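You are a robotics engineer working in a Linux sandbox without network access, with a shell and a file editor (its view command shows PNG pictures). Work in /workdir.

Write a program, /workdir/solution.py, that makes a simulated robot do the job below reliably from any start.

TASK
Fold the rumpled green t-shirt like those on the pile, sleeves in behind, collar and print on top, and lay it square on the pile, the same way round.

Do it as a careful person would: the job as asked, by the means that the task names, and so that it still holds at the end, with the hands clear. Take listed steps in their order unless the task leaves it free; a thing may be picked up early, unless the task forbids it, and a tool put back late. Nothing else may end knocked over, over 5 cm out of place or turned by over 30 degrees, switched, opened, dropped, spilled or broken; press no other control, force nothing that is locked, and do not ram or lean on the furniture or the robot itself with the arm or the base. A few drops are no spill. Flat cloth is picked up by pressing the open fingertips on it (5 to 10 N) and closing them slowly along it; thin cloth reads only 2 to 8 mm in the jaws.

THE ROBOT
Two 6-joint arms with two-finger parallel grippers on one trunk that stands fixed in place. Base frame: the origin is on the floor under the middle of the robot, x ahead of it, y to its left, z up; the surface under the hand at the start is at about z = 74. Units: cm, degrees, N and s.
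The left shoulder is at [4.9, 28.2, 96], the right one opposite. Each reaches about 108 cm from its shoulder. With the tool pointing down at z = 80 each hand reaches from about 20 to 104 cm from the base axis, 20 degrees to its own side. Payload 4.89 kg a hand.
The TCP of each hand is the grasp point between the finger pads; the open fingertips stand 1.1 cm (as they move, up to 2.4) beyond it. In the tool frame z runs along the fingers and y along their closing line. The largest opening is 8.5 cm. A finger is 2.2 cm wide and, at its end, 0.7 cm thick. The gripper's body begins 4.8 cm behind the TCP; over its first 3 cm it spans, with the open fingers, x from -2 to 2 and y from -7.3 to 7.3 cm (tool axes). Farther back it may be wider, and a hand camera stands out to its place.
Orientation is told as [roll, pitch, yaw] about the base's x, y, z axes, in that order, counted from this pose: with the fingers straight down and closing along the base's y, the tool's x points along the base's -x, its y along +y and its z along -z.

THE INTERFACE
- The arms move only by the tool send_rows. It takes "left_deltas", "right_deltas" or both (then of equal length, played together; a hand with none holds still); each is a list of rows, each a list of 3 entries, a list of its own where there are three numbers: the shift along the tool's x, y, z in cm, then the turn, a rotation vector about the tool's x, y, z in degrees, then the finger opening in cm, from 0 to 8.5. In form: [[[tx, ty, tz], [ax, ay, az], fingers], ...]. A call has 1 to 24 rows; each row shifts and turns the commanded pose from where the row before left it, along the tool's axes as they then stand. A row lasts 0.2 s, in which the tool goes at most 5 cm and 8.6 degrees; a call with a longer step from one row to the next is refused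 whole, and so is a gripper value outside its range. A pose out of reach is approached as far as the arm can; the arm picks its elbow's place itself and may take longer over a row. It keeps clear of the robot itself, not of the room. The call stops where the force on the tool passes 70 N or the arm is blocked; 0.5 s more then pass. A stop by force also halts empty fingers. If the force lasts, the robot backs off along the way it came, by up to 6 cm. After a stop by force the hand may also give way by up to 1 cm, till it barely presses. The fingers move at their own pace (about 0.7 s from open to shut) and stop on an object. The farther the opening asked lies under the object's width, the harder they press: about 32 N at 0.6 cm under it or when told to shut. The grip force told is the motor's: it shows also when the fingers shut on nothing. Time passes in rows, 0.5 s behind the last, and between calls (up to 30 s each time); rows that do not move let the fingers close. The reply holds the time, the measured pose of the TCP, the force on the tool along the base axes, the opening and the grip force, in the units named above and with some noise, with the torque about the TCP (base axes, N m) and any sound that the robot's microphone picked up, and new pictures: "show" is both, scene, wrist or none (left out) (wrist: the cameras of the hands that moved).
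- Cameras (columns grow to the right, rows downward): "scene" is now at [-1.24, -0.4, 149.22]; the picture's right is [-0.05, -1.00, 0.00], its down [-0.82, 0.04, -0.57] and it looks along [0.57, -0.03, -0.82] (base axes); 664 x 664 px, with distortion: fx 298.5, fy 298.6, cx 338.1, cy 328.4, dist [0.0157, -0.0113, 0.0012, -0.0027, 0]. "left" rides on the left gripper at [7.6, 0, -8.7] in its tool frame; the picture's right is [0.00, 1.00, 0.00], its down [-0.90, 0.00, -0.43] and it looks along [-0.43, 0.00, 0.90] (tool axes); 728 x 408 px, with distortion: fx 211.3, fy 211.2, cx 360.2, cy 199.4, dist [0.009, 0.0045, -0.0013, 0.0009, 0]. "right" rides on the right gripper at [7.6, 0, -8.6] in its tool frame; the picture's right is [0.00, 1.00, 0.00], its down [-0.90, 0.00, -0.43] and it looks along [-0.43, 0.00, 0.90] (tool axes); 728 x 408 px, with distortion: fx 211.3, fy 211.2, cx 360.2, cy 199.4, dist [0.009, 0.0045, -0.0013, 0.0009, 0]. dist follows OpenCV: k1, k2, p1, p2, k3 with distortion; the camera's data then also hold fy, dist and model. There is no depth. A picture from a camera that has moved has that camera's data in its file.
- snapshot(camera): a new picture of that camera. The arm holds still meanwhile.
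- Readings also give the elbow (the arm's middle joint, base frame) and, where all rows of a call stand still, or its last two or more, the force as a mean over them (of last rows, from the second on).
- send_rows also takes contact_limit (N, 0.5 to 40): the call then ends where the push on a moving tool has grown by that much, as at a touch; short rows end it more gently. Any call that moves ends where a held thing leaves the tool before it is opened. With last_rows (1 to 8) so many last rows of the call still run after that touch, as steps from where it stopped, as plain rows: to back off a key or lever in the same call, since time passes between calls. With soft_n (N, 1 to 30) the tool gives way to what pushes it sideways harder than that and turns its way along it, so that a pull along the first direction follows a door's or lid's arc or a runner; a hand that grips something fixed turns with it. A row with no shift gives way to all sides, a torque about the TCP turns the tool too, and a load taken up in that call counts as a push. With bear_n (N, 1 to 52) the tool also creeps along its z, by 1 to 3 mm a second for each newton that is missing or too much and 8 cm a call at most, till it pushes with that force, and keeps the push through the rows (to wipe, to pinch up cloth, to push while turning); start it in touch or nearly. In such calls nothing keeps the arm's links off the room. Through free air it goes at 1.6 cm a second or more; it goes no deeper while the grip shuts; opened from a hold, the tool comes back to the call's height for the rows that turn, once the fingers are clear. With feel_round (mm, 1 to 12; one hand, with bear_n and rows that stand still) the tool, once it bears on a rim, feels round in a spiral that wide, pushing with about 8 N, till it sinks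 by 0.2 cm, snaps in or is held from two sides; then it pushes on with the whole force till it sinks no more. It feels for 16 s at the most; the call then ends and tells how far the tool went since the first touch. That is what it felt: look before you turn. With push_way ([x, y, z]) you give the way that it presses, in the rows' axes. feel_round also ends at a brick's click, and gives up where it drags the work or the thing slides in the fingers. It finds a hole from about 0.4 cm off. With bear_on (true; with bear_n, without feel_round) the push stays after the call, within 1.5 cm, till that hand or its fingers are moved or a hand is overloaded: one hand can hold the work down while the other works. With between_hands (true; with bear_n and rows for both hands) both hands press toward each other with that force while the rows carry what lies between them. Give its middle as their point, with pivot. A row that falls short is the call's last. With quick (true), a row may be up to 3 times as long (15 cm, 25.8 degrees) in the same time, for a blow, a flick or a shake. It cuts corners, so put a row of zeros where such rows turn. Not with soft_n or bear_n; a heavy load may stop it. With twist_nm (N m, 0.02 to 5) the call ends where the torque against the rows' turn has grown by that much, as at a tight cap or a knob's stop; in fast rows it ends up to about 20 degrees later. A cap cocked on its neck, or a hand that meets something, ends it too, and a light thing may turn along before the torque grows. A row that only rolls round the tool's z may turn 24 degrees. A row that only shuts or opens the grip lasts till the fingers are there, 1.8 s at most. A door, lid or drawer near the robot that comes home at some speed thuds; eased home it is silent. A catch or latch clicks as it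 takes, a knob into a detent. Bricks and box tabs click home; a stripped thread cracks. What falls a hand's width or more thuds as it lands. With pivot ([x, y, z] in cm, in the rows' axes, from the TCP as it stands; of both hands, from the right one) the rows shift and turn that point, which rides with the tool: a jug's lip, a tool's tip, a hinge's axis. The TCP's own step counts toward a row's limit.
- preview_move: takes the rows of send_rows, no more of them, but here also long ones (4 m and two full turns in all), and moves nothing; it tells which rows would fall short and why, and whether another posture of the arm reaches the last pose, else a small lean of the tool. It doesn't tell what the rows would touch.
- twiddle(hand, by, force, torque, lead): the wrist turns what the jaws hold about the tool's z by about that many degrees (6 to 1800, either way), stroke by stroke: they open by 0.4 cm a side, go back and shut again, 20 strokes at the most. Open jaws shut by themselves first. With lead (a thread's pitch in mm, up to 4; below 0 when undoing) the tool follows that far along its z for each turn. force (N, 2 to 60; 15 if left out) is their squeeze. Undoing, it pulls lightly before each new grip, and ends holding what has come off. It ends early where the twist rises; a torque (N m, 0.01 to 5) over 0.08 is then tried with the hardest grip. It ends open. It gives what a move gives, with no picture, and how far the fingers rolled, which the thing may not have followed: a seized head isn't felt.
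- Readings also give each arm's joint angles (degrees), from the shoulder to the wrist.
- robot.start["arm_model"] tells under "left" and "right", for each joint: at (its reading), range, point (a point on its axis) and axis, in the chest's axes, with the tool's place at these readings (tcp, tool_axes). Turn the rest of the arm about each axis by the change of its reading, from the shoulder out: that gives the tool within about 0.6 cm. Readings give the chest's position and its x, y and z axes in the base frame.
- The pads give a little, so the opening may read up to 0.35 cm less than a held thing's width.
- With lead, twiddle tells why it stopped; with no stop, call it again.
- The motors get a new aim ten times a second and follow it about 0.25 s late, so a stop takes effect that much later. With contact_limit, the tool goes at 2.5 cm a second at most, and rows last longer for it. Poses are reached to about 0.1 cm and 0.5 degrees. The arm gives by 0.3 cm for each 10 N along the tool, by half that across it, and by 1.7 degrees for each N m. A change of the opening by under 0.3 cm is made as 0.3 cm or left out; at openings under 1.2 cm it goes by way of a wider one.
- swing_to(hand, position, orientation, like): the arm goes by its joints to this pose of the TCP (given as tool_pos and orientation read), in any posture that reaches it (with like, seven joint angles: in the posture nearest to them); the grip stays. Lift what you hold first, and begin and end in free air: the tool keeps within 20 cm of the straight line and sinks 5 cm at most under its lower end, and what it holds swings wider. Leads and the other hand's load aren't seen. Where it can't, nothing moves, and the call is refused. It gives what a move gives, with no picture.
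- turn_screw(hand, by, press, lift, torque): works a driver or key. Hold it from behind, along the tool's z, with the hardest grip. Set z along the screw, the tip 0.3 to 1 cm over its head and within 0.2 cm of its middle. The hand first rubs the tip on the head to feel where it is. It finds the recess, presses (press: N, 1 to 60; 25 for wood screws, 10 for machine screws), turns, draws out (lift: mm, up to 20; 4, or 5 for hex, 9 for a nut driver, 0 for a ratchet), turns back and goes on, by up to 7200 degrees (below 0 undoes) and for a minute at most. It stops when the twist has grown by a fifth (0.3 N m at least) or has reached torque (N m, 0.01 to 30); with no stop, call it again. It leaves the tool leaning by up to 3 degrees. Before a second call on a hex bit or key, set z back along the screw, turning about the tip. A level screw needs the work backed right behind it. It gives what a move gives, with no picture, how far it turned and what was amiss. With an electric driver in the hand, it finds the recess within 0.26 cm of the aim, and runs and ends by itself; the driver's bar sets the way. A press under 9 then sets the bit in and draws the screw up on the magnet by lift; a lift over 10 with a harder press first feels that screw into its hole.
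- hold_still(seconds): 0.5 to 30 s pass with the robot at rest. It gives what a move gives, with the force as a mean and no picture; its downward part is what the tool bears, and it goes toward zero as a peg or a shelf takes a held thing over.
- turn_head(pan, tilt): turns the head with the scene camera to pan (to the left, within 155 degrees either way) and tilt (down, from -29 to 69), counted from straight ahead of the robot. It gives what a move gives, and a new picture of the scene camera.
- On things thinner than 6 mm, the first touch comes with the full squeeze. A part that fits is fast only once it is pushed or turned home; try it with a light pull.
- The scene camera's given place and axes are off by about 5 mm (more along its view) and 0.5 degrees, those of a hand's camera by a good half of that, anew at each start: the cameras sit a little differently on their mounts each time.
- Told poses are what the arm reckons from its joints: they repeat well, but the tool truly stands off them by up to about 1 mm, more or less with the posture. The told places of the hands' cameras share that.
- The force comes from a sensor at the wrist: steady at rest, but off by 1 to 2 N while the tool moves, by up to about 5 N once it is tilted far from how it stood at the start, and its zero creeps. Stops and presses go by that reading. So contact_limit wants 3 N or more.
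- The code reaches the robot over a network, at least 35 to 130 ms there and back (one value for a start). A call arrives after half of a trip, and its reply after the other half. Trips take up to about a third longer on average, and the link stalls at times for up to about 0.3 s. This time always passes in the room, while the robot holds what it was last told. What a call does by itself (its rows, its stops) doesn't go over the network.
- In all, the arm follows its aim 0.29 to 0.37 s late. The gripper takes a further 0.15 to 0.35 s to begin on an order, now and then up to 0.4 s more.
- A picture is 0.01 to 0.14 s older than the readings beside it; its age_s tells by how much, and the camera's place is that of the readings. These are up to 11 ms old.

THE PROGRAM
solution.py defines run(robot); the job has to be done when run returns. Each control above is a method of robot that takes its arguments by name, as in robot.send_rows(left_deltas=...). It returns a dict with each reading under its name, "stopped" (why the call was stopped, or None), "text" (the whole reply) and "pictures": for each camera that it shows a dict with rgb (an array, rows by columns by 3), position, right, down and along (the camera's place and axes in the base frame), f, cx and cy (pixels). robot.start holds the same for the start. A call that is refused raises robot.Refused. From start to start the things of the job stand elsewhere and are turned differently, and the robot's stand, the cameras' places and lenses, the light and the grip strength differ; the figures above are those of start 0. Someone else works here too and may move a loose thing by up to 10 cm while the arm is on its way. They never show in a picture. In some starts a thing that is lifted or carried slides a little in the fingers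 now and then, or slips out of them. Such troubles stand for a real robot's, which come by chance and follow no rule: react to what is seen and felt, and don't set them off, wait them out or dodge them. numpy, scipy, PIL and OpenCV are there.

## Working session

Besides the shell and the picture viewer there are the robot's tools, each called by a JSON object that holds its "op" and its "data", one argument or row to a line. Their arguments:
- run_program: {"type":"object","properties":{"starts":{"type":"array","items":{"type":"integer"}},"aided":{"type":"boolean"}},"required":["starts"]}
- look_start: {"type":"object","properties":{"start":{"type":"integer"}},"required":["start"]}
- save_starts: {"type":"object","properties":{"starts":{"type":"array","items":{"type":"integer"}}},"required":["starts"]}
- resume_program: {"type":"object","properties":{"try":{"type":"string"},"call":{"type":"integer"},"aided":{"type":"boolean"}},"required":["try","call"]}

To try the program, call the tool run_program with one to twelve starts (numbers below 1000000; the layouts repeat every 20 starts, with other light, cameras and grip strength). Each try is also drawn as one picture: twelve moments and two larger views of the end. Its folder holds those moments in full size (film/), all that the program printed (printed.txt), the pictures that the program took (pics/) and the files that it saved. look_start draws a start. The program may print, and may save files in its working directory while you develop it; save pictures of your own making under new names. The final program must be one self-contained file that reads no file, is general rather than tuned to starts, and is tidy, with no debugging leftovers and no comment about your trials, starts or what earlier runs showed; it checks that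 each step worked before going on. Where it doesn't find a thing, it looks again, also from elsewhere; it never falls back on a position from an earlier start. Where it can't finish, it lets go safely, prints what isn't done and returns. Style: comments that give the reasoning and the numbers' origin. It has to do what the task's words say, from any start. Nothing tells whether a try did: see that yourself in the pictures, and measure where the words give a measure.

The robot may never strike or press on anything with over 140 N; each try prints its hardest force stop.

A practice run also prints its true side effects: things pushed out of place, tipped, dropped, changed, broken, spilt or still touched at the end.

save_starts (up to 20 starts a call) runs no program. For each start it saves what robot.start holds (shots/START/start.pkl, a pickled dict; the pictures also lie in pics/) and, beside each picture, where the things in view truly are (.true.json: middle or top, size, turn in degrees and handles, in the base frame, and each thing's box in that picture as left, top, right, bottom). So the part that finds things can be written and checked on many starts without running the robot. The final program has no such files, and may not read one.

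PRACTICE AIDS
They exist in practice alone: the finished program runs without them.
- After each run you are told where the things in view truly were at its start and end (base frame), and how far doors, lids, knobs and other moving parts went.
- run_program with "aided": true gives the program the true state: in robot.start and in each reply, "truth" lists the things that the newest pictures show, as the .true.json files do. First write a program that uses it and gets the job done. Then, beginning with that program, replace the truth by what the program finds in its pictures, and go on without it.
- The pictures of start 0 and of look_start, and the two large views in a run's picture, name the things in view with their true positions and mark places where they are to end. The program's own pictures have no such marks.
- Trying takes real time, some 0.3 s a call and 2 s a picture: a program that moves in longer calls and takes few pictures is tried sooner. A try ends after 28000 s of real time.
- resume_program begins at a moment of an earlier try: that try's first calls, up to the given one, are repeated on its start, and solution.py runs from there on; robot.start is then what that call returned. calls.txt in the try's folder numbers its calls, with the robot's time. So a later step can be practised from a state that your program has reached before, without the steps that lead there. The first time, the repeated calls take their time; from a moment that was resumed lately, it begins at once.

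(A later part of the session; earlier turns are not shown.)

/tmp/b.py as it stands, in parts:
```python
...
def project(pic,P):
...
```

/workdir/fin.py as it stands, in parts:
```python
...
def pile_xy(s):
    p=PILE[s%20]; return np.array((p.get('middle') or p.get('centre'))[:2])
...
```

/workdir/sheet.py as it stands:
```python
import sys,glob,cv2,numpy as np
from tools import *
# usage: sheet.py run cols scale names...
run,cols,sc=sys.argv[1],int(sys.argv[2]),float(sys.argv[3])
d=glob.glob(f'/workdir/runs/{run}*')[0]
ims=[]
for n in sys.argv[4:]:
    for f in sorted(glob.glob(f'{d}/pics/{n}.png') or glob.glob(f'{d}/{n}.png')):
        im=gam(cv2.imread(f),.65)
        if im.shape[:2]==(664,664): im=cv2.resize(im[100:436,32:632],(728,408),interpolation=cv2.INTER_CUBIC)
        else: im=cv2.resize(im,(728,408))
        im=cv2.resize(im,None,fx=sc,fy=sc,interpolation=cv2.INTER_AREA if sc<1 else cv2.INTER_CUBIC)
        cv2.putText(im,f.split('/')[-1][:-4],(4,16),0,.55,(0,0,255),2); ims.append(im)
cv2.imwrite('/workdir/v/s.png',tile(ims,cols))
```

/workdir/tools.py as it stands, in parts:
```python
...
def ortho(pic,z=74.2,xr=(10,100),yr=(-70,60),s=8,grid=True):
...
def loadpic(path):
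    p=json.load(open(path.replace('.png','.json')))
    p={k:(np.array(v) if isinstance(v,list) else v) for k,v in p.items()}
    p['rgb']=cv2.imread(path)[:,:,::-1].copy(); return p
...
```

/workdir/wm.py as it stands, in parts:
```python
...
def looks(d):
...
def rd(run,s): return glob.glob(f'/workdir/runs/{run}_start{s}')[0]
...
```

{"op": "run_program", "data": {
  "starts": [5,10,11,6,8,0,13,14,17,2,3,7],
  "aided": true
}}

```text
start 5: the program ran to its end; ended at 61 s after 20 calls; force stops 0; side effects: none; picture: runs/010_start5/film.png
truly, at the start (base frame, cm): green t-shirt middle [43.0, -4.2, 74.9], its own corners (two of the hem, then the upper outer ends) [[32.8, -10.7, 74.2], [22.8, 8.8, 74.3], [60.1, 17.7, 74.2], [37.1, -24.3, 74.1]], the middle of its top edge [61.7, -11.3, 74.2], 68% lying open; folded green t-shirt middle [43.4, -47.8, 77.1], turned -89.0 degrees; folded green t-shirt middle [44.2, -47.3, 75.0], turned -91.0 degrees
truly, at the end (base frame, cm): green t-shirt middle [58.0, -1.0, 75.7], its own corners (two of the hem, then the upper outer ends) [[43.1, -13.5, 75.2], [46.3, 17.8, 75.9], [60.0, 16.7, 76.4], [57.0, -18.2, 74.4]], the middle of its top edge [65.1, -6.9, 74.9], 44% lying open
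on.py", line 122, in send
    raise Trouble(reply["stopped"])
<run_path>.Trouble: stopped in row 9 (left hand): the arm was blocked (hand on the other arm); the commanded pose is now the measured one

start 10: the program ran to its end; ended at 145 s after 45 calls; force stops 0; side effects: none; picture: runs/010_start10/film.png
truly, at the start (base frame, cm): green t-shirt middle [45.1, -6.5, 74.9], its own corners (two of the hem, then the upper outer ends) [[36.2, -14.7, 74.2], [22.9, 2.8, 74.3], [58.1, 18.0, 74.2], [42.7, -27.3, 74.1]], the middle of its top edge [64.7, -10.3, 74.2], 68% lying open; folded green t-shirt middle [43.4, -47.8, 77.1], turned -89.0 degrees; folded green t-shirt middle [44.2, -47.3, 75.0], turned -91.0 degrees; box of size stickers middle [86.4, 31.5, 75.7], turned -97.0 degrees; box of collar cards middle [86.4, -30.5, 76.5], turned -87.0 degrees; box of swing tags middle [86.4, 44.5, 76.2], turned -86.0 degrees
truly, at the end (base frame, cm): green t-shirt middle [43.5, -48.0, 79.4], its own corners (two of the hem, then the upper outer ends) [[52.3, -46.3, 78.9], [53.2, -51.7, 79.4], [50.7, -47.3, 79.8], [50.0, -49.8, 79.4]], the middle of its top edge [56.1, -48.3, 77.1], 28% lying open; folded green t-shirt middle [43.4, -47.8, 77.1], turned -89.0 degrees; folded green t-shirt middle [44.2, -47.3, 75.0], turned -91.0 degrees

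start 11: the program ran to its end; ended at 156 s after 54 calls; force stops 0; side effects: none; picture: runs/010_start11/film.png
truly, at the start (base frame, cm): green t-shirt middle [66.0, -5.3, 74.9], its own corners (two of the hem, then the upper outer ends) [[59.2, -15.4, 74.2], [42.2, -1.5, 74.3], [72.9, 21.5, 74.2], [68.5, -26.1, 74.1]], the middle of its top edge [86.0, -4.4, 74.2], 69% lying open; folded green t-shirt middle [58.4, -47.8, 77.1], turned -89.0 degrees; folded green t-shirt middle [59.2, -47.3, 75.0], turned -91.0 degrees
truly, at the end (base frame, cm): green t-shirt middle [58.5, -47.4, 79.5], its own corners (two of the hem, then the upper outer ends) [[69.4, -44.1, 79.2], [67.1, -53.0, 80.0], [66.2, -50.0, 79.6], [65.1, -47.2, 78.9]], the middle of its top edge [71.6, -45.2, 78.0], 29% lying open; folded green t-shirt middle [58.4, -47.8, 77.1], turned -89.0 degrees; folded green t-shirt middle [59.2, -47.3, 75.0], turned -91.0 degrees

start 6: the program ran to its end; ended at 176 s after 54 calls; force stops 0; side effects: none; picture: runs/010_start6/film.png
truly, at the start (base frame, cm): green t-shirt middle [60.8, -4.6, 74.9], its own corners (two of the hem, then the upper outer ends) [[54.2, -14.8, 74.2], [37.0, -1.2, 74.3], [67.3, 22.4, 74.2], [63.7, -25.4, 74.1]], the middle of its top edge [80.8, -3.3, 74.2], 69% lying open; folded green t-shirt middle [53.4, -47.8, 77.1], turned -89.0 degrees; folded green t-shirt middle [54.2, -47.3, 75.0], turned -91.0 degrees
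truly, at the end (base frame, cm): green t-shirt middle [52.1, -46.4, 79.8], its own corners (two of the hem, then the upper outer ends) [[61.4, -45.4, 78.5], [57.7, -49.2, 78.7], [59.4, -50.1, 78.9], [59.4, -51.3, 78.2]], the middle of its top edge [66.0, -44.0, 77.3], 28% lying open; folded green t-shirt middle [53.4, -47.8, 77.1], turned -89.0 degrees; folded green t-shirt middle [54.2, -47.3, 75.0], turned -91.0 degrees

start 8: the program ran to its end; ended at 142 s after 45 calls; force stops 0; side effects: none; picture: runs/010_start8/film.png
truly, at the start (base frame, cm): green t-shirt middle [57.8, -10.2, 74.9], its own corners (two of the hem, then the upper outer ends) [[48.9, -18.5, 74.2], [35.5, -1.1, 74.3], [70.6, 14.3, 74.2], [55.6, -31.1, 74.1]], the middle of its top edge [77.5, -13.9, 74.2], 68% lying open; folded green t-shirt middle [53.4, -47.8, 77.1], turned -89.0 degrees; folded green t-shirt middle [54.2, -47.3, 75.0], turned -91.0 degrees
truly, at the end (base frame, cm): green t-shirt middle [54.0, -48.5, 79.4], its own corners (two of the hem, then the upper outer ends) [[64.1, -44.0, 79.6], [63.8, -53.3, 79.3], [61.2, -48.6, 80.1], [59.9, -45.8, 78.6]], the middle of its top edge [66.3, -48.8, 77.1], 29% lying open; folded green t-shirt middle [53.4, -47.8, 77.1], turned -89.0 degrees; folded green t-shirt middle [54.2, -47.3, 75.0], turned -91.0 degrees

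start 0: the program ran to its end; ended at 157 s after 54 calls; force stops 0; side effects: none; picture: runs/010_start0/film.png
truly, at the start (base frame, cm): green t-shirt middle [45.2, -1.3, 74.9], its own corners (two of the hem, then the upper outer ends) [[35.3, -8.3, 74.2], [24.3, 10.7, 74.3], [61.2, 21.4, 74.2], [40.1, -21.7, 74.1]], the middle of its top edge [64.1, -7.5, 74.2], 69% lying open; folded green t-shirt middle [43.4, -37.8, 77.1], turned -89.0 degrees; folded green t-shirt middle [44.2, -37.3, 75.0], turned -91.0 degrees; box of collar cards middle [86.4, -20.5, 76.5], turned -87.0 degrees
truly, at the end (base frame, cm): green t-shirt middle [42.1, -36.8, 79.4], its own corners (two of the hem, then the upper outer ends) [[46.9, -30.7, 78.3], [45.1, -47.4, 81.1], [50.7, -35.4, 79.2], [53.5, -40.8, 79.9]], the middle of its top edge [56.2, -33.0, 78.1], 31% lying open; folded green t-shirt middle [43.4, -37.8, 77.1], turned -89.0 degrees; folded green t-shirt middle [44.2, -37.3, 75.0], turned -91.0 degrees

start 13: the program ran to its end; ended at 140 s after 45 calls; force stops 0; side effects: none; picture: runs/010_start13/film.png
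truly, at the start (base frame, cm): green t-shirt middle [54.1, 6.4, 74.9], its own corners (two of the hem, then the upper outer ends) [[45.0, -1.7, 74.2], [32.0, 16.0, 74.3], [67.3, 30.8, 74.2], [51.4, -14.4, 74.1]], the middle of its top edge [73.6, 2.4, 74.2], 68% lying open; box of collar cards middle [86.4, -20.5, 76.5], turned -87.0 degrees; folded green t-shirt middle [43.4, -37.8, 77.1], turned -89.0 degrees; folded green t-shirt middle [44.2, -37.3, 75.0], turned -91.0 degrees; box of shirt bags middle [86.4, -43.5, 76.0], turned -92.0 degrees; box of size stickers middle [86.4, 41.5, 75.7], turned -97.0 degrees
truly, at the end (base frame, cm): green t-shirt middle [43.5, -38.5, 79.3], its own corners (two of the hem, then the upper outer ends) [[54.2, -36.1, 78.8], [53.9, -43.5, 79.3], [47.7, -34.5, 79.4], [47.9, -38.7, 78.9]], the middle of its top edge [56.0, -39.3, 77.5], 28% lying open; folded green t-shirt middle [43.4, -37.8, 77.1], turned -89.0 degrees; folded green t-shirt middle [44.2, -37.3, 75.0], turned -91.0 degrees

start 14: the program ran to its end; ended at 45 s after 15 calls; force stops 0; side effects: club tee is still touched; picture: runs/010_start14/film.png
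truly, at the start (base frame, cm): green t-shirt middle [53.0, -0.4, 74.9], its own corners (two of the hem, then the upper outer ends) [[46.5, -10.7, 74.2], [29.1, 2.6, 74.3], [59.0, 26.7, 74.2], [56.2, -21.1, 74.1]], the middle of its top edge [72.9, 1.1, 74.2], 69% lying open; folded green t-shirt middle [43.4, -42.8, 77.1], turned -89.0 degrees; folded green t-shirt middle [44.2, -42.3, 75.0], turned -91.0 degrees; box of size stickers middle [86.4, 36.5, 75.7], turned -97.0 degrees; box of swing tags middle [86.4, 49.5, 76.2], turned -86.0 degrees; box of collar cards middle [86.4, -25.5, 76.5], turned -87.0 degrees
truly, at the end (base frame, cm): green t-shirt middle [56.4, 4.7, 75.1], its own corners (two of the hem, then the upper outer ends) [[33.0, -10.7, 75.2], [32.9, 20.8, 75.7], [65.6, 25.4, 75.6], [68.2, -16.1, 75.0]], the middle of its top edge [75.2, -0.1, 75.6], 79% lying open; box of collar cards middle [86.4, -25.5, 76.5], turned -87.0 degrees; box of size stickers middle [86.4, 36.5, 75.7], turned -97.0 degrees; box of swing tags middle [86.4, 49.5, 76.2], turned -86.0 degrees; folded green t-shirt middle [44.2, -42.3, 75.0], turned -91.0 degrees; folded green t-shirt middle [43.4, -42.8, 77.1], turned -89.0 degrees; box of shirt bags middle [86.4, -48.5, 76.0], turned -92.0 degrees
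  File "solution.py", line 122, in send
    raise Trouble(reply["stopped"])
<run_path>.Trouble: stopped in row 5 (right hand): the held thing left the tool; the commanded pose is now the measured one

start 17: the program ran to its end; ended at 55 s after 18 calls; force stops 0; side effects: club tee is still touched; picture: runs/010_start17/film.png
truly, at the start (base frame, cm): green t-shirt middle [61.6, 0.7, 74.9], its own corners (two of the hem, then the upper outer ends) [[53.1, -8.1, 74.2], [38.8, 8.6, 74.3], [73.0, 25.9, 74.2], [60.4, -20.3, 74.1]], the middle of its top edge [81.4, -1.9, 74.2], 68% lying open; folded green t-shirt middle [53.4, -42.8, 77.1], turned -89.0 degrees; folded green t-shirt middle [54.2, -42.3, 75.0], turned -91.0 degrees
truly, at the end (base frame, cm): green t-shirt middle [58.8, 1.5, 75.6], its own corners (two of the hem, then the upper outer ends) [[32.8, -9.8, 75.2], [39.6, 20.0, 75.8], [72.4, 24.3, 75.4], [63.6, -23.3, 77.8]], the middle of its top edge [73.6, -1.7, 74.3], 80% lying open; folded green t-shirt middle [54.2, -42.3, 75.0], turned -91.0 degrees; folded green t-shirt middle [53.4, -42.8, 77.1], turned -89.0 degrees; box of collar cards middle [96.4, -25.5, 76.5], turned -87.0 degrees; box of size stickers middle [96.4, 36.5, 75.7], turned -97.0 degrees; box of shirt bags middle [96.4, -48.5, 76.0], turned -92.0 degrees; box of swing tags middle [96.4, 49.5, 76.2], turned -86.0 degrees

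  File "solution.py", line 122, in send
    raise Trouble(reply["stopped"])
<run_path>.Trouble: stopped in row 2 (left hand): the held thing left the tool; the commanded pose is now the measured one

start 2: the program ran to its end; ended at 95 s after 29 calls; force stops 0; side effects: club tee is still touched; picture: runs/010_start2/film.png
truly, at the start (base frame, cm): green t-shirt middle [55.3, -0.3, 74.9], its own corners (two of the hem, then the upper outer ends) [[45.6, -7.6, 74.2], [34.1, 11.1, 74.3], [70.6, 22.9, 74.2], [50.9, -20.8, 74.1]], the middle of its top edge [74.5, -6.0, 74.2], 68% lying open; folded green t-shirt middle [48.4, -42.8, 77.1], turned -89.0 degrees; folded green t-shirt middle [49.2, -42.3, 75.0], turned -91.0 degrees; box of size stickers middle [91.4, 36.5, 75.7], turned -97.0 degrees; box of swing tags middle [91.4, 49.5, 76.2], turned -86.0 degrees; box of collar cards middle [91.4, -25.5, 76.5], turned -87.0 degrees; box of shirt bags middle [91.4, -48.5, 76.0], turned -92.0 degrees
truly, at the end (base frame, cm): green t-shirt middle [54.9, 1.0, 75.0], its own corners (two of the hem, then the upper outer ends) [[29.6, -10.0, 75.2], [34.0, 10.3, 76.2], [63.9, -2.2, 76.1], [64.3, -17.3, 74.4]], the middle of its top edge [69.7, 5.7, 74.2], 58% lying open; box of size stickers middle [91.4, 36.5, 75.7], turned -97.0 degrees; box of collar cards middle [91.4, -25.5, 76.5], turned -87.0 degrees; box of swing tags middle [91.4, 49.5, 76.2], turned -86.0 degrees
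  arms.check_grip(spots)
    ~~~~~~~~~~~~~~~^^^^^^^
  File "solution.py", line 166, in check_grip
    raise Trouble(f"the {hand} hand holds no cloth")
<run_path>.Trouble: the left hand holds no cloth

start 3: the program ran to its end; ended at 164 s after 45 calls; force stops 0; side effects: club tee is still touched; picture: runs/010_start3/film.png
truly, at the start (base frame, cm): green t-shirt middle [56.3, 0.7, 74.9], its own corners (two of the hem, then the upper outer ends) [[47.2, -7.4, 74.2], [34.2, 10.4, 74.3], [69.6, 25.0, 74.2], [53.5, -20.1, 74.1]], the middle of its top edge [75.8, -3.4, 74.2], 68% lying open; folded green t-shirt middle [48.4, -42.8, 77.1], turned -89.0 degrees; folded green t-shirt middle [49.2, -42.3, 75.0], turned -91.0 degrees; box of shirt bags middle [91.4, -48.5, 76.0], turned -92.0 degrees; box of collar cards middle [91.4, -25.5, 76.5], turned -87.0 degrees
truly, at the end (base frame, cm): green t-shirt middle [43.7, -44.8, 96.5], its own corners (two of the hem, then the upper outer ends) [[45.6, -52.6, 87.0], [43.5, -48.5, 85.7], [53.5, -43.5, 86.3], [34.3, -44.3, 87.4]], the middle of its top edge [45.4, -40.8, 85.7], 14% lying open; folded green t-shirt middle [48.4, -42.8, 77.1], turned -89.0 degrees; folded green t-shirt middle [49.2, -42.3, 75.0], turned -91.0 degrees

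start 7: the program ran to its end; ended at 46 s after 15 calls; force stops 0; side effects: club tee is still touched; picture: runs/010_start7/film.png
truly, at the start (base frame, cm): green t-shirt middle [52.6, -0.1, 74.9], its own corners (two of the hem, then the upper outer ends) [[42.7, -7.2, 74.2], [31.7, 11.8, 74.3], [68.4, 22.7, 74.2], [47.7, -20.5, 74.1]], the middle of its top edge [71.6, -6.2, 74.2], 68% lying open; folded green t-shirt middle [48.4, -37.8, 77.1], turned -89.0 degrees; folded green t-shirt middle [49.2, -37.3, 75.0], turned -91.0 degrees; box of size stickers middle [91.4, 41.5, 75.7], turned -97.0 degrees; box of collar cards middle [91.4, -20.5, 76.5], turned -87.0 degrees; box of shirt bags middle [91.4, -43.5, 76.0], turned -92.0 degrees
truly, at the end (base frame, cm): green t-shirt middle [57.6, 8.7, 75.1], its own corners (two of the hem, then the upper outer ends) [[34.7, -6.9, 74.9], [33.9, 26.0, 75.7], [70.1, 30.4, 76.8], [69.0, -13.8, 74.2]], the middle of its top edge [75.8, 4.3, 75.1], 79% lying open; box of collar cards middle [91.4, -20.5, 76.5], turned -87.0 degrees; box of size stickers middle [91.4, 41.5, 75.7], turned -97.0 degrees; folded green t-shirt middle [49.2, -37.3, 75.0], turned -91.0 degrees; folded green t-shirt middle [48.4, -37.8, 77.1], turned -89.0 degrees; box of swing tags middle [91.4, 54.5, 76.2], turned -86.0 degrees; box of shirt bags middle [91.4, -43.5, 76.0], turned -92.0 degrees
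  File "solution.py", line 122, in send
    raise Trouble(reply["stopped"])
<run_path>.Trouble: stopped in row 4 (right hand): the held thing left the tool; the commanded pose is now the measured one
```

```bash
cd /workdir; python wm.py 010 5,11,6,0,2,14,17,7 1,2 right 74.4 24,90 -30,38 2.9 8; for i in 14 17 5 3; do echo "== $i"; cat runs/010_start$i/log.txt | cut -c1-170 | grep -v '^  ' | tail -7; done
```

```text
== 14
[23s/356] hang l [19.8, 21.0, 46.4] w0.32/7.2 F-1.1 r [20.0, -13.0, 46.7] w0.32/24.6 F-1.0
[28s/484] laid l [70.8, 21.1, 0.9] w0.32/7.3 F0.3 r [71.0, -13.1, 1.2] w0.27/24.6 F-0.7
[34s/517] look T own [[29.7, -13.7, 74.5], [29.5, 21.8, 75.1], [68.6, 29.0, 74.1], [67.2, -17.3, 74.1]] neck [76.3, 4.1, 74.2] top 77.1 open 0.96 c [[29.5, 21.8], [29.7, 
[34s/518] flat [29.2  4.4] -0.6 L 47.7 [-17.8 -17.6 -17.5 -17.5 -17.6 -17.6] [17.4 17.5 17.5 17.5 17.6 17.4]
[43s/602] dab l [61.7, 30.5, 0.4] w4.21/0.0 F4.0 r [67.0, -4.3, 0.2] w4.05/0.8 F10.9
<run_path>.Trouble: stopped in row 5 (right hand): the held thing left the tool; the commanded pose is now the measured one

== 17
[34s/532] look T own [[33.2, -12.2, 75.1], [34.5, 23.1, 74.9], [74.8, 25.1, 74.1], [69.1, -17.3, 74.1]] neck [80.5, 3.6, 74.2] top 76.8 open 0.95 c [[33.2, -12.2], [74.1,
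[34s/532] flat [33.7  5.6] -2.5 L 47.3 [-18.4 -18.4 -18.  -18.  -17.9 -18.1] [18.1 18.3 18.  18.  18.  18. ]
[44s/633] dab l [66.9, 30.6, 0.4] w4.12/1.8 F1.6 r [71.2, -4.7, 0.2] w4.05/1.7 F12.2
[54s/751] dab l [72.0, 13.2, 0.3] w3.91/2.2 F12.0 r [64.6, -23.2, 0.3] w3.96/0.9 F1.1
 "solution.py", line 574, in do
<run_path>.Trouble: stopped in row 2 (left hand): the held thing left the tool; the commanded pose is now the measured one

== 5
[34s/411] flat [29.4  4.7] -1.1 L 47.3 [-17.8 -17.6 -17.9 -17.8 -17.5 -17.8] [17.4 17.7 17.7 17.8 17.7 17.8]
[45s/514] dab l [62.1, 30.2, 0.3] w4.22/0.0 F2.5 r [67.0, -4.3, 0.3] w4.08/1.2 F12.7
[53s/646] dab l [67.5, 12.7, 0.2] w4.25/0.8 F12.3 r [61.2, -22.9, 0.6] w4.22/0.1 F-0.3
[58s/714] look T own [[43.1, -13.5, 75.2], [46.3, 17.8, 75.9], [60.0, 16.7, 76.4], [57.0, -18.2, 74.4]] neck [65.1, -6.9, 74.9] top 80.0 open 0.44 c [[43.1, -13.5], [63.2
t
<run_path>.Trouble: stopped in row 9 (left hand): the arm was blocked (hand on the other arm); the commanded pose is now the measured one

== 3
[120s/1110] over l [62.0, -38.7, 29.1] w0.55/26.3 F-0.4 r [62.0, -47.2, 29.1] w0.55/26.5 F0.4
[124s/1146] down l [39.3, -38.8, 5.9] w0.55/26.1 F1.6 r [39.1, -47.3, 6.0] w0.55/26.2 F1.1
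[130s/1184] look T own [[58.5, -41.6, 78.9], [57.7, -49.5, 79.5], [55.0, -46.1, 78.9], [54.6, -41.9, 78.8]] neck [61.1, -45.1, 77.2] top 81.9 open 0.29 c [[37.3, -52.7], 
[144s/1214] dab l [53.0, -12.1, 25.0] w0.0/21.3 F-0.2 r [38.2, -36.6, 6.1] w3.05/0.0 F1.8
[148s/1226] dab l [53.0, -12.1, 25.0] w0.0/21.3 F-0.2 r [38.0, -43.0, 6.0] w3.05/0.0 F1.1
[151s/1252] dab l [53.0, -12.0, 25.0] w0.0/21.0 F-0.5 r [38.1, -49.5, 6.1] w3.05/0.0 F2.2
[156s/1284] look T own [[47.4, -53.8, 87.6], [44.5, -49.5, 85.8], [53.7, -42.5, 86.5], [34.6, -46.8, 87.5]] neck [44.9, -41.3, 85.6] top 115.7 open 0.14 c [[33.7, -48.1],
```

View /workdir/v/a.png

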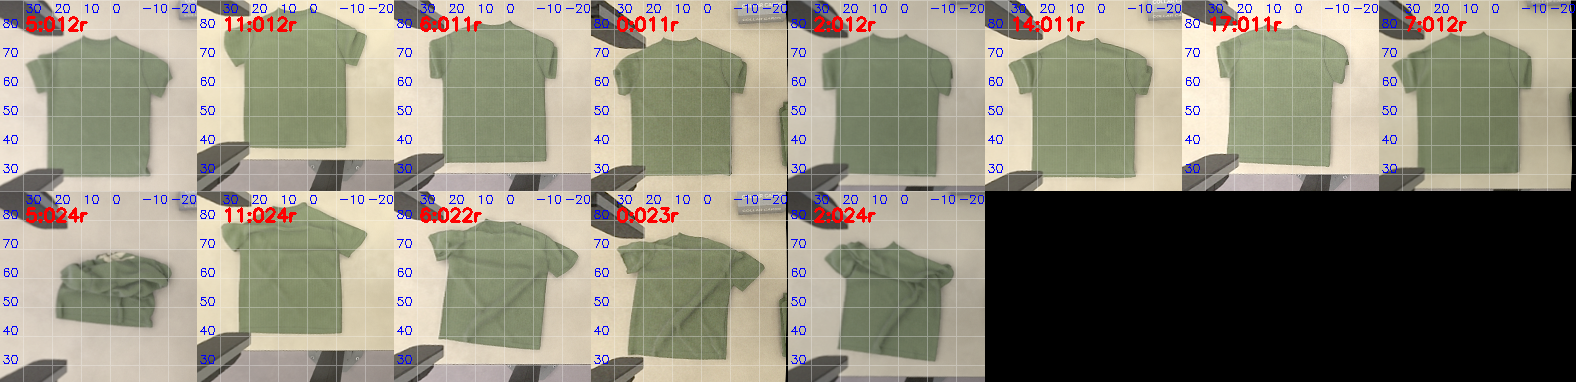

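```bash
cd /workdir && ls runs/010_start3/pics | grep png | tail -14 | tr '\n' ' '; python sheet.py 010_start3 3 0.7 '04[2-9]_*' '05*_*' ; grep -c . runs/010_start3/calls.txt
```

```text
033_left.png 033_right.png 037_scene.png 038_left.png 038_right.png 038_scene.png 043_left.png 043_right.png 043_scene.png 044_left.png 055_left.png 055_right.png 055_scene.png 056_left.png 45
```

View /workdir/v/s.png

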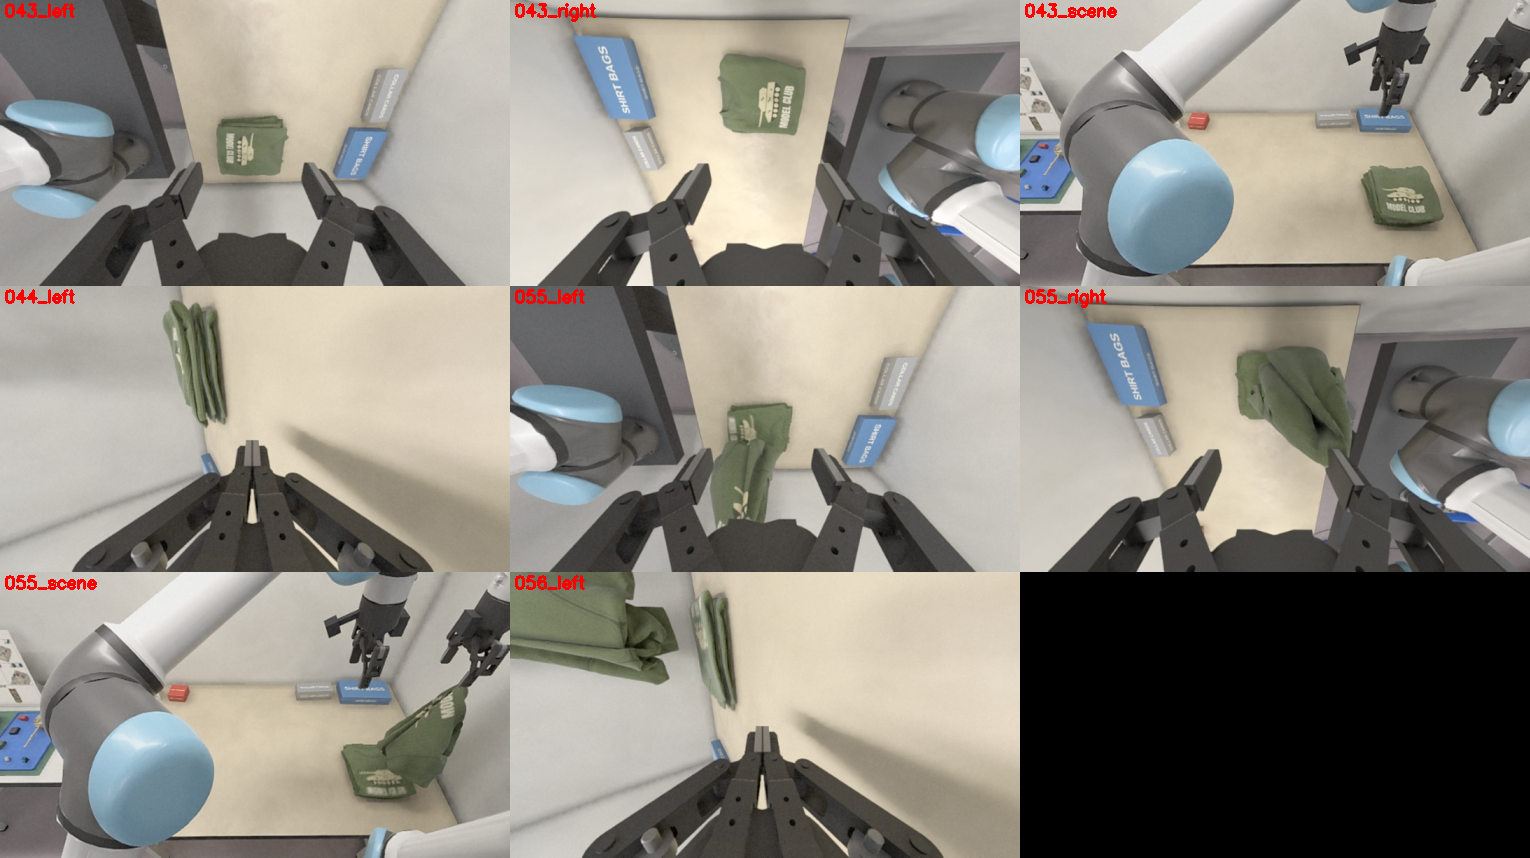

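```bash
cd /workdir && cat >> fin.py <<'E'
E
cat > fin2.py <<'E'
from fin import *
# usage: fin2.py run starts idx -> strip, plan of the end from the right wrist, and the side view
run=sys.argv[1]; starts=eval(sys.argv[2]+','); i=int(sys.argv[3]); sc=7; rows=[[],[],[]]
for s in starts:
    c=pile_xy(s); ls=looks(rd(run,s)); xr=(c[0]-19,c[0]+19); yr=(c[1]-18,c[1]+18)
    im=gam(ortho(loadpic(ls[i]+'_right.png'),z=79.2,xr=xr,yr=yr,s=sc,grid=False),.55)[:37*sc,:35*sc]
    for q in np.array([[12.2,10.75],[12.2,-10.75],[-12.2,-10.75],[-12.2,10.75]])@np.array([[1,.0175],[-.0175,1]]): cv2.circle(im,(int((18-q[1])*sc),int((19-q[0])*sc)),2,(0,0,255),-1)
    cv2.putText(im,f'{s}',(4,14),0,.5,(0,0,255),1); rows[1].append(im)
    p=loadpic(ls[i-1]+'_left.png'); x0=max(c[0]-22.4+4.5,30)-5
    rows[0].append(gam(ortho(p,z=75,xr=(x0,x0+57),yr=(-34,1),s=sc*1.0,grid=False),.55)[:57*sc,:35*sc])
    f=ls[i][:-3]+f'{int(ls[i][-3:])+1:03d}_left.png'
    try:
        p=loadpic(f); X,Z=np.meshgrid(c[0]-17.5+np.arange(35*sc)/sc,86-np.arange(14*sc)/sc)
        u,v=project(p,np.dstack([X,X*0+c[1]+8,Z])); im=gam(cv2.remap(np.ascontiguousarray(p['rgb'][:,:,::-1]),u.astype('f4'),v.astype('f4'),cv2.INTER_CUBIC),.55)
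        for z in(78.1,82): cv2.line(im,(0,int((86-z)*sc)),(12,int((86-z)*sc)),(0,0,255),1)
    except Exception: im=np.zeros((14*sc,35*sc,3),'u1')
    rows[2].append(im)
cv2.imwrite('/workdir/v/a.png',np.vstack([np.hstack(r) for r in rows]))
E
python fin2.py 010 10,8,13,3 4; for i in 10 8 13 3; do echo "== $i"; cat runs/010_start$i/log.txt | cut -c1-260 | grep -E 'layout|half|strip|aside|pinch|top 8[12]|top 7[6789]' | sed 's/ c \[.*//' | tail -12; done
```

```text
== 10
[20s/266] pinch l [60.5, 7.5, 0.3] w0.4/13.1 F9.0 r [52.0, -21.5, 0.3] w0.33/12.8 F7.7
[34s/552] look T own [[30.4, -13.9, 74.9], [29.6, 21.0, 75.1], [68.3, 30.3, 74.8], [67.4, -17.3, 74.1]] neck [77.1, 3.8, 74.2] top 77.0 open 0.97
[50s/691] pinch l [66.5, 28.4, 0.2] w0.35/13.2 F6.9 r [32.7, 19.2, 0.3] w0.33/15.4 F7.8
[58s/763] look T own [[30.0, -13.3, 74.9], [30.1, 7.2, 75.8], [66.9, -1.7, 76.3], [67.3, -17.3, 74.2]] neck [77.1, 3.9, 74.2] top 76.9 open 0.72
[58s/763] half [29.6  5. ] -1.6 [[-17.6, -17.4, -17.3, -17.3, -17.5, -22.3, -22.4, -15.4], [8.0, 8.6, 8.6, 8.7, 8.9, 8.9, 9.1, 9.0]]
[72s/874] pinch l [68.8, 10.9, 0.4] w0.4/35.8 F6.8 r [33.9, 11.3, 0.4] w0.44/35.3 F8.8
[81s/950] look T own [[29.8, -14.6, 74.1], [28.9, -19.8, 74.2], [66.4, -11.0, 74.7], [67.2, -17.7, 74.3]] neck [75.4, -15.4, 74.2] top 77.0 open 0.48
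[81s/950] strip [ 27.8 -14.9] 0.8 L 48.5 print [31.  -0.3] [[18.2, 18.2, 18.0, 17.8, 17.8, 17.8, 17.2, 16.8]]
[81s/950] aside {'left': 16.740938987567862, 'right': 0} u 23.0
[98s/1071] pinch l [50.7, -9.8, 0.7] w0.64/35.9 F6.3 r [50.9, -19.4, 0.5] w0.77/11.9 F7.8
[114s/1202] look T own [[52.3, -46.3, 78.9], [53.2, -51.7, 79.4], [50.7, -47.3, 79.8], [50.0, -49.8, 79.4]] neck [56.1, -48.3, 77.1] top 81.9 open 0.28
[137s/1284] look T own [[52.3, -46.3, 78.9], [53.2, -51.7, 79.4], [50.7, -47.3, 79.8], [50.0, -49.8, 79.4]] neck [56.1, -48.3, 77.1] top 81.9 open 0.28
== 8
[19s/282] pinch l [73.8, 3.9, 0.3] w0.33/16.6 F6.5 r [65.0, -25.6, 0.3] w0.33/37.2 F7.8
[35s/450] look T own [[34.8, -13.7, 75.2], [34.3, 20.8, 75.3], [73.9, 26.6, 74.8], [74.1, -16.3, 74.1]] neck [81.9, 4.0, 74.2] top 77.1 open 0.96
[51s/615] pinch l [72.7, 26.1, 0.4] w0.4/12.6 F8.3 r [37.2, 19.8, 0.2] w0.33/36.9 F8.5
[60s/709] look T own [[34.0, -12.4, 75.2], [34.9, 6.2, 75.6], [73.9, 3.1, 77.0], [73.7, -16.4, 74.1]] neck [81.8, 4.2, 74.2] top 77.3 open 0.74
[60s/709] half [34.4  4.1] -0.0 [[-17.1, -17.1, -17.3, -17.3, -17.5, -22.1, -21.9, -15.5], [9.5, 9.5, 9.5, 9.7, 9.9, 9.7, 9.5, 9.9]]
[70s/771] pinch l [73.5, 12.5, 0.4] w0.44/22.7 F8.4 r [38.5, 12.4, 0.5] w0.4/36.5 F6.8
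[80s/846] look T own [[33.9, -13.4, 74.2], [34.5, -19.9, 74.2], [73.0, -13.2, 75.0], [73.5, -16.5, 74.1]] neck [80.7, -15.1, 74.2] top 77.1 open 0.51
[80s/846] strip [ 33.5 -15.7] 1.3 L 48.5 print [31.2  0.1] [[19.8, 19.8, 19.6, 19.6, 19.4, 19.2, 19.2, 19.6]]
[80s/846] aside {'left': 25.598965920668277, 'right': 0} u 23.2
[94s/984] pinch l [56.6, -10.6, 0.8] w0.55/36.9 F9.3 r [56.9, -19.8, 0.4] w0.59/23.5 F8.5
[109s/1117] look T own [[64.1, -44.0, 79.6], [63.8, -53.3, 79.3], [61.2, -48.6, 80.1], [59.9, -45.8, 78.6]] neck [66.3, -48.8, 77.1] top 81.9 open 0.29
[134s/1210] look T own [[64.1, -44.0, 79.6], [63.8, -53.3, 79.3], [61.2, -48.6, 80.1], [59.9, -45.8, 78.6]] neck [66.3, -48.8, 77.1] top 81.5 open 0.29
== 13
[14s/167] pinch l [70.5, 20.6, 0.3] w0.4/19.8 F6.6 r [61.5, -8.7, 0.2] w0.35/20.4 F9.3
[29s/368] look T own [[30.3, -10.2, 74.8], [29.9, 24.6, 75.2], [67.9, 28.8, 74.1], [65.3, -12.2, 74.1]] neck [77.1, 7.2, 74.2] top 76.7 open 0.96
[47s/581] pinch l [69.6, 28.4, 0.3] w0.4/20.1 F8.3 r [33.6, 22.8, 0.3] w0.35/6.3 F7.8
[57s/681] look T own [[30.0, -9.7, 74.8], [30.2, 9.4, 75.8], [67.5, 6.5, 76.1], [65.2, -12.2, 74.1]] neck [77.2, 7.1, 74.2] top 77.1 open 0.72
[57s/681] half [30.6  8.2] -1.6 [[-17.2, -17.4, -17.3, -17.3, -17.3, -22.7, -21.0, -13.8], [8.6, 8.8, 9.0, 9.1, 9.3, 9.5, 9.5, 9.6]]
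[70s/802] pinch l [69.9, 14.7, 0.4] w0.4/19.7 F6.4 r [34.8, 14.8, 0.4] w0.4/19.8 F8.4
[79s/879] look T own [[30.1, -10.3, 74.2], [29.2, -15.9, 74.2], [66.7, -8.0, 74.8], [65.2, -12.3, 74.1]] neck [76.3, -12.1, 74.2] top 76.8 open 0.5
[79s/880] strip [ 28.8 -10.5] -1.0 L 49.1 print [31.4 -0.1] [[19.0, 18.4, 18.6, 18.8, 19.0, 18.8, 19.0, 18.6]]
[79s/880] aside {'left': 19.06645646943412, 'right': 0} u 23.4
[93s/1009] pinch l [52.4, -6.6, 0.8] w0.77/20.1 F8.9 r [52.2, -15.1, 0.5] w0.77/17.2 F7.6
[108s/1138] look T own [[54.2, -36.1, 78.8], [53.9, -43.5, 79.3], [47.7, -34.5, 79.4], [47.9, -38.7, 78.9]] neck [56.0, -39.3, 77.5] top 81.6 open 0.28
[132s/1222] look T own [[54.2, -36.1, 78.8], [53.9, -43.5, 79.3], [47.7, -34.5, 79.4], [47.9, -38.7, 78.9]] neck [56.0, -39.3, 77.5] top 81.3 open 0.28
== 3
layout 3 {'inset': 5.5, 'scoop': 0.5}
[20s/239] pinch l [72.4, 14.0, 0.2] w0.41/6.1 F8.3 r [63.0, -14.8, 0.3] w0.48/4.6 F7.1
[35s/400] look T own [[30.1, -14.1, 74.3], [29.4, 21.5, 75.1], [68.8, 25.8, 74.1], [67.8, -16.6, 74.1]] neck [77.0, 4.3, 74.2] top 77.4 open 0.96
[55s/589] pinch l [67.1, 24.6, 0.3] w0.31/7.0 F7.8 r [32.8, 19.2, 0.3] w0.31/25.2 F8.9
[64s/671] look T own [[29.7, -13.6, 74.2], [30.3, 5.6, 75.9], [69.0, 3.2, 76.3], [67.8, -16.6, 74.1]] neck [77.0, 4.4, 74.2] top 77.5 open 0.73
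[64s/671] half [29.8  3.9] 0.0 [[-17.5, -17.3, -17.3, -17.3, -17.3, -22.3, -21.7, -14.3], [8.7, 8.9, 9.1, 9.5, 9.7, 9.9, 10.3, 9.9]]
[92s/940] pinch l [68.8, 11.2, 0.4] w0.43/25.7 F7.0 r [33.9, 9.7, 0.5] w0.36/25.7 F8.4
[102s/998] look T own [[29.7, -14.0, 74.2], [29.9, -19.9, 74.2], [68.1, -12.9, 74.8], [67.6, -16.7, 74.1]] neck [76.5, -15.7, 74.2] top 77.5 open 0.52
[102s/998] strip [ 29.6 -15.3] -0.3 L 47.2 print [30.3  0.6] [[19.0, 19.0, 19.6, 19.4, 19.4, 19.2, 19.6, 19.0]]
[102s/998] aside {'left': 20.001328110177603, 'right': 0} u 22.6
[114s/1060] pinch l [52.3, -11.4, 0.7] w0.65/25.4 F7.6 r [52.3, -19.5, 0.5] w0.55/25.9 F7.3
[130s/1184] look T own [[58.5, -41.6, 78.9], [57.7, -49.5, 79.5], [55.0, -46.1, 78.9], [54.6, -41.9, 78.8]] neck [61.1, -45.1, 77.2] top 81.9 open 0.29
```

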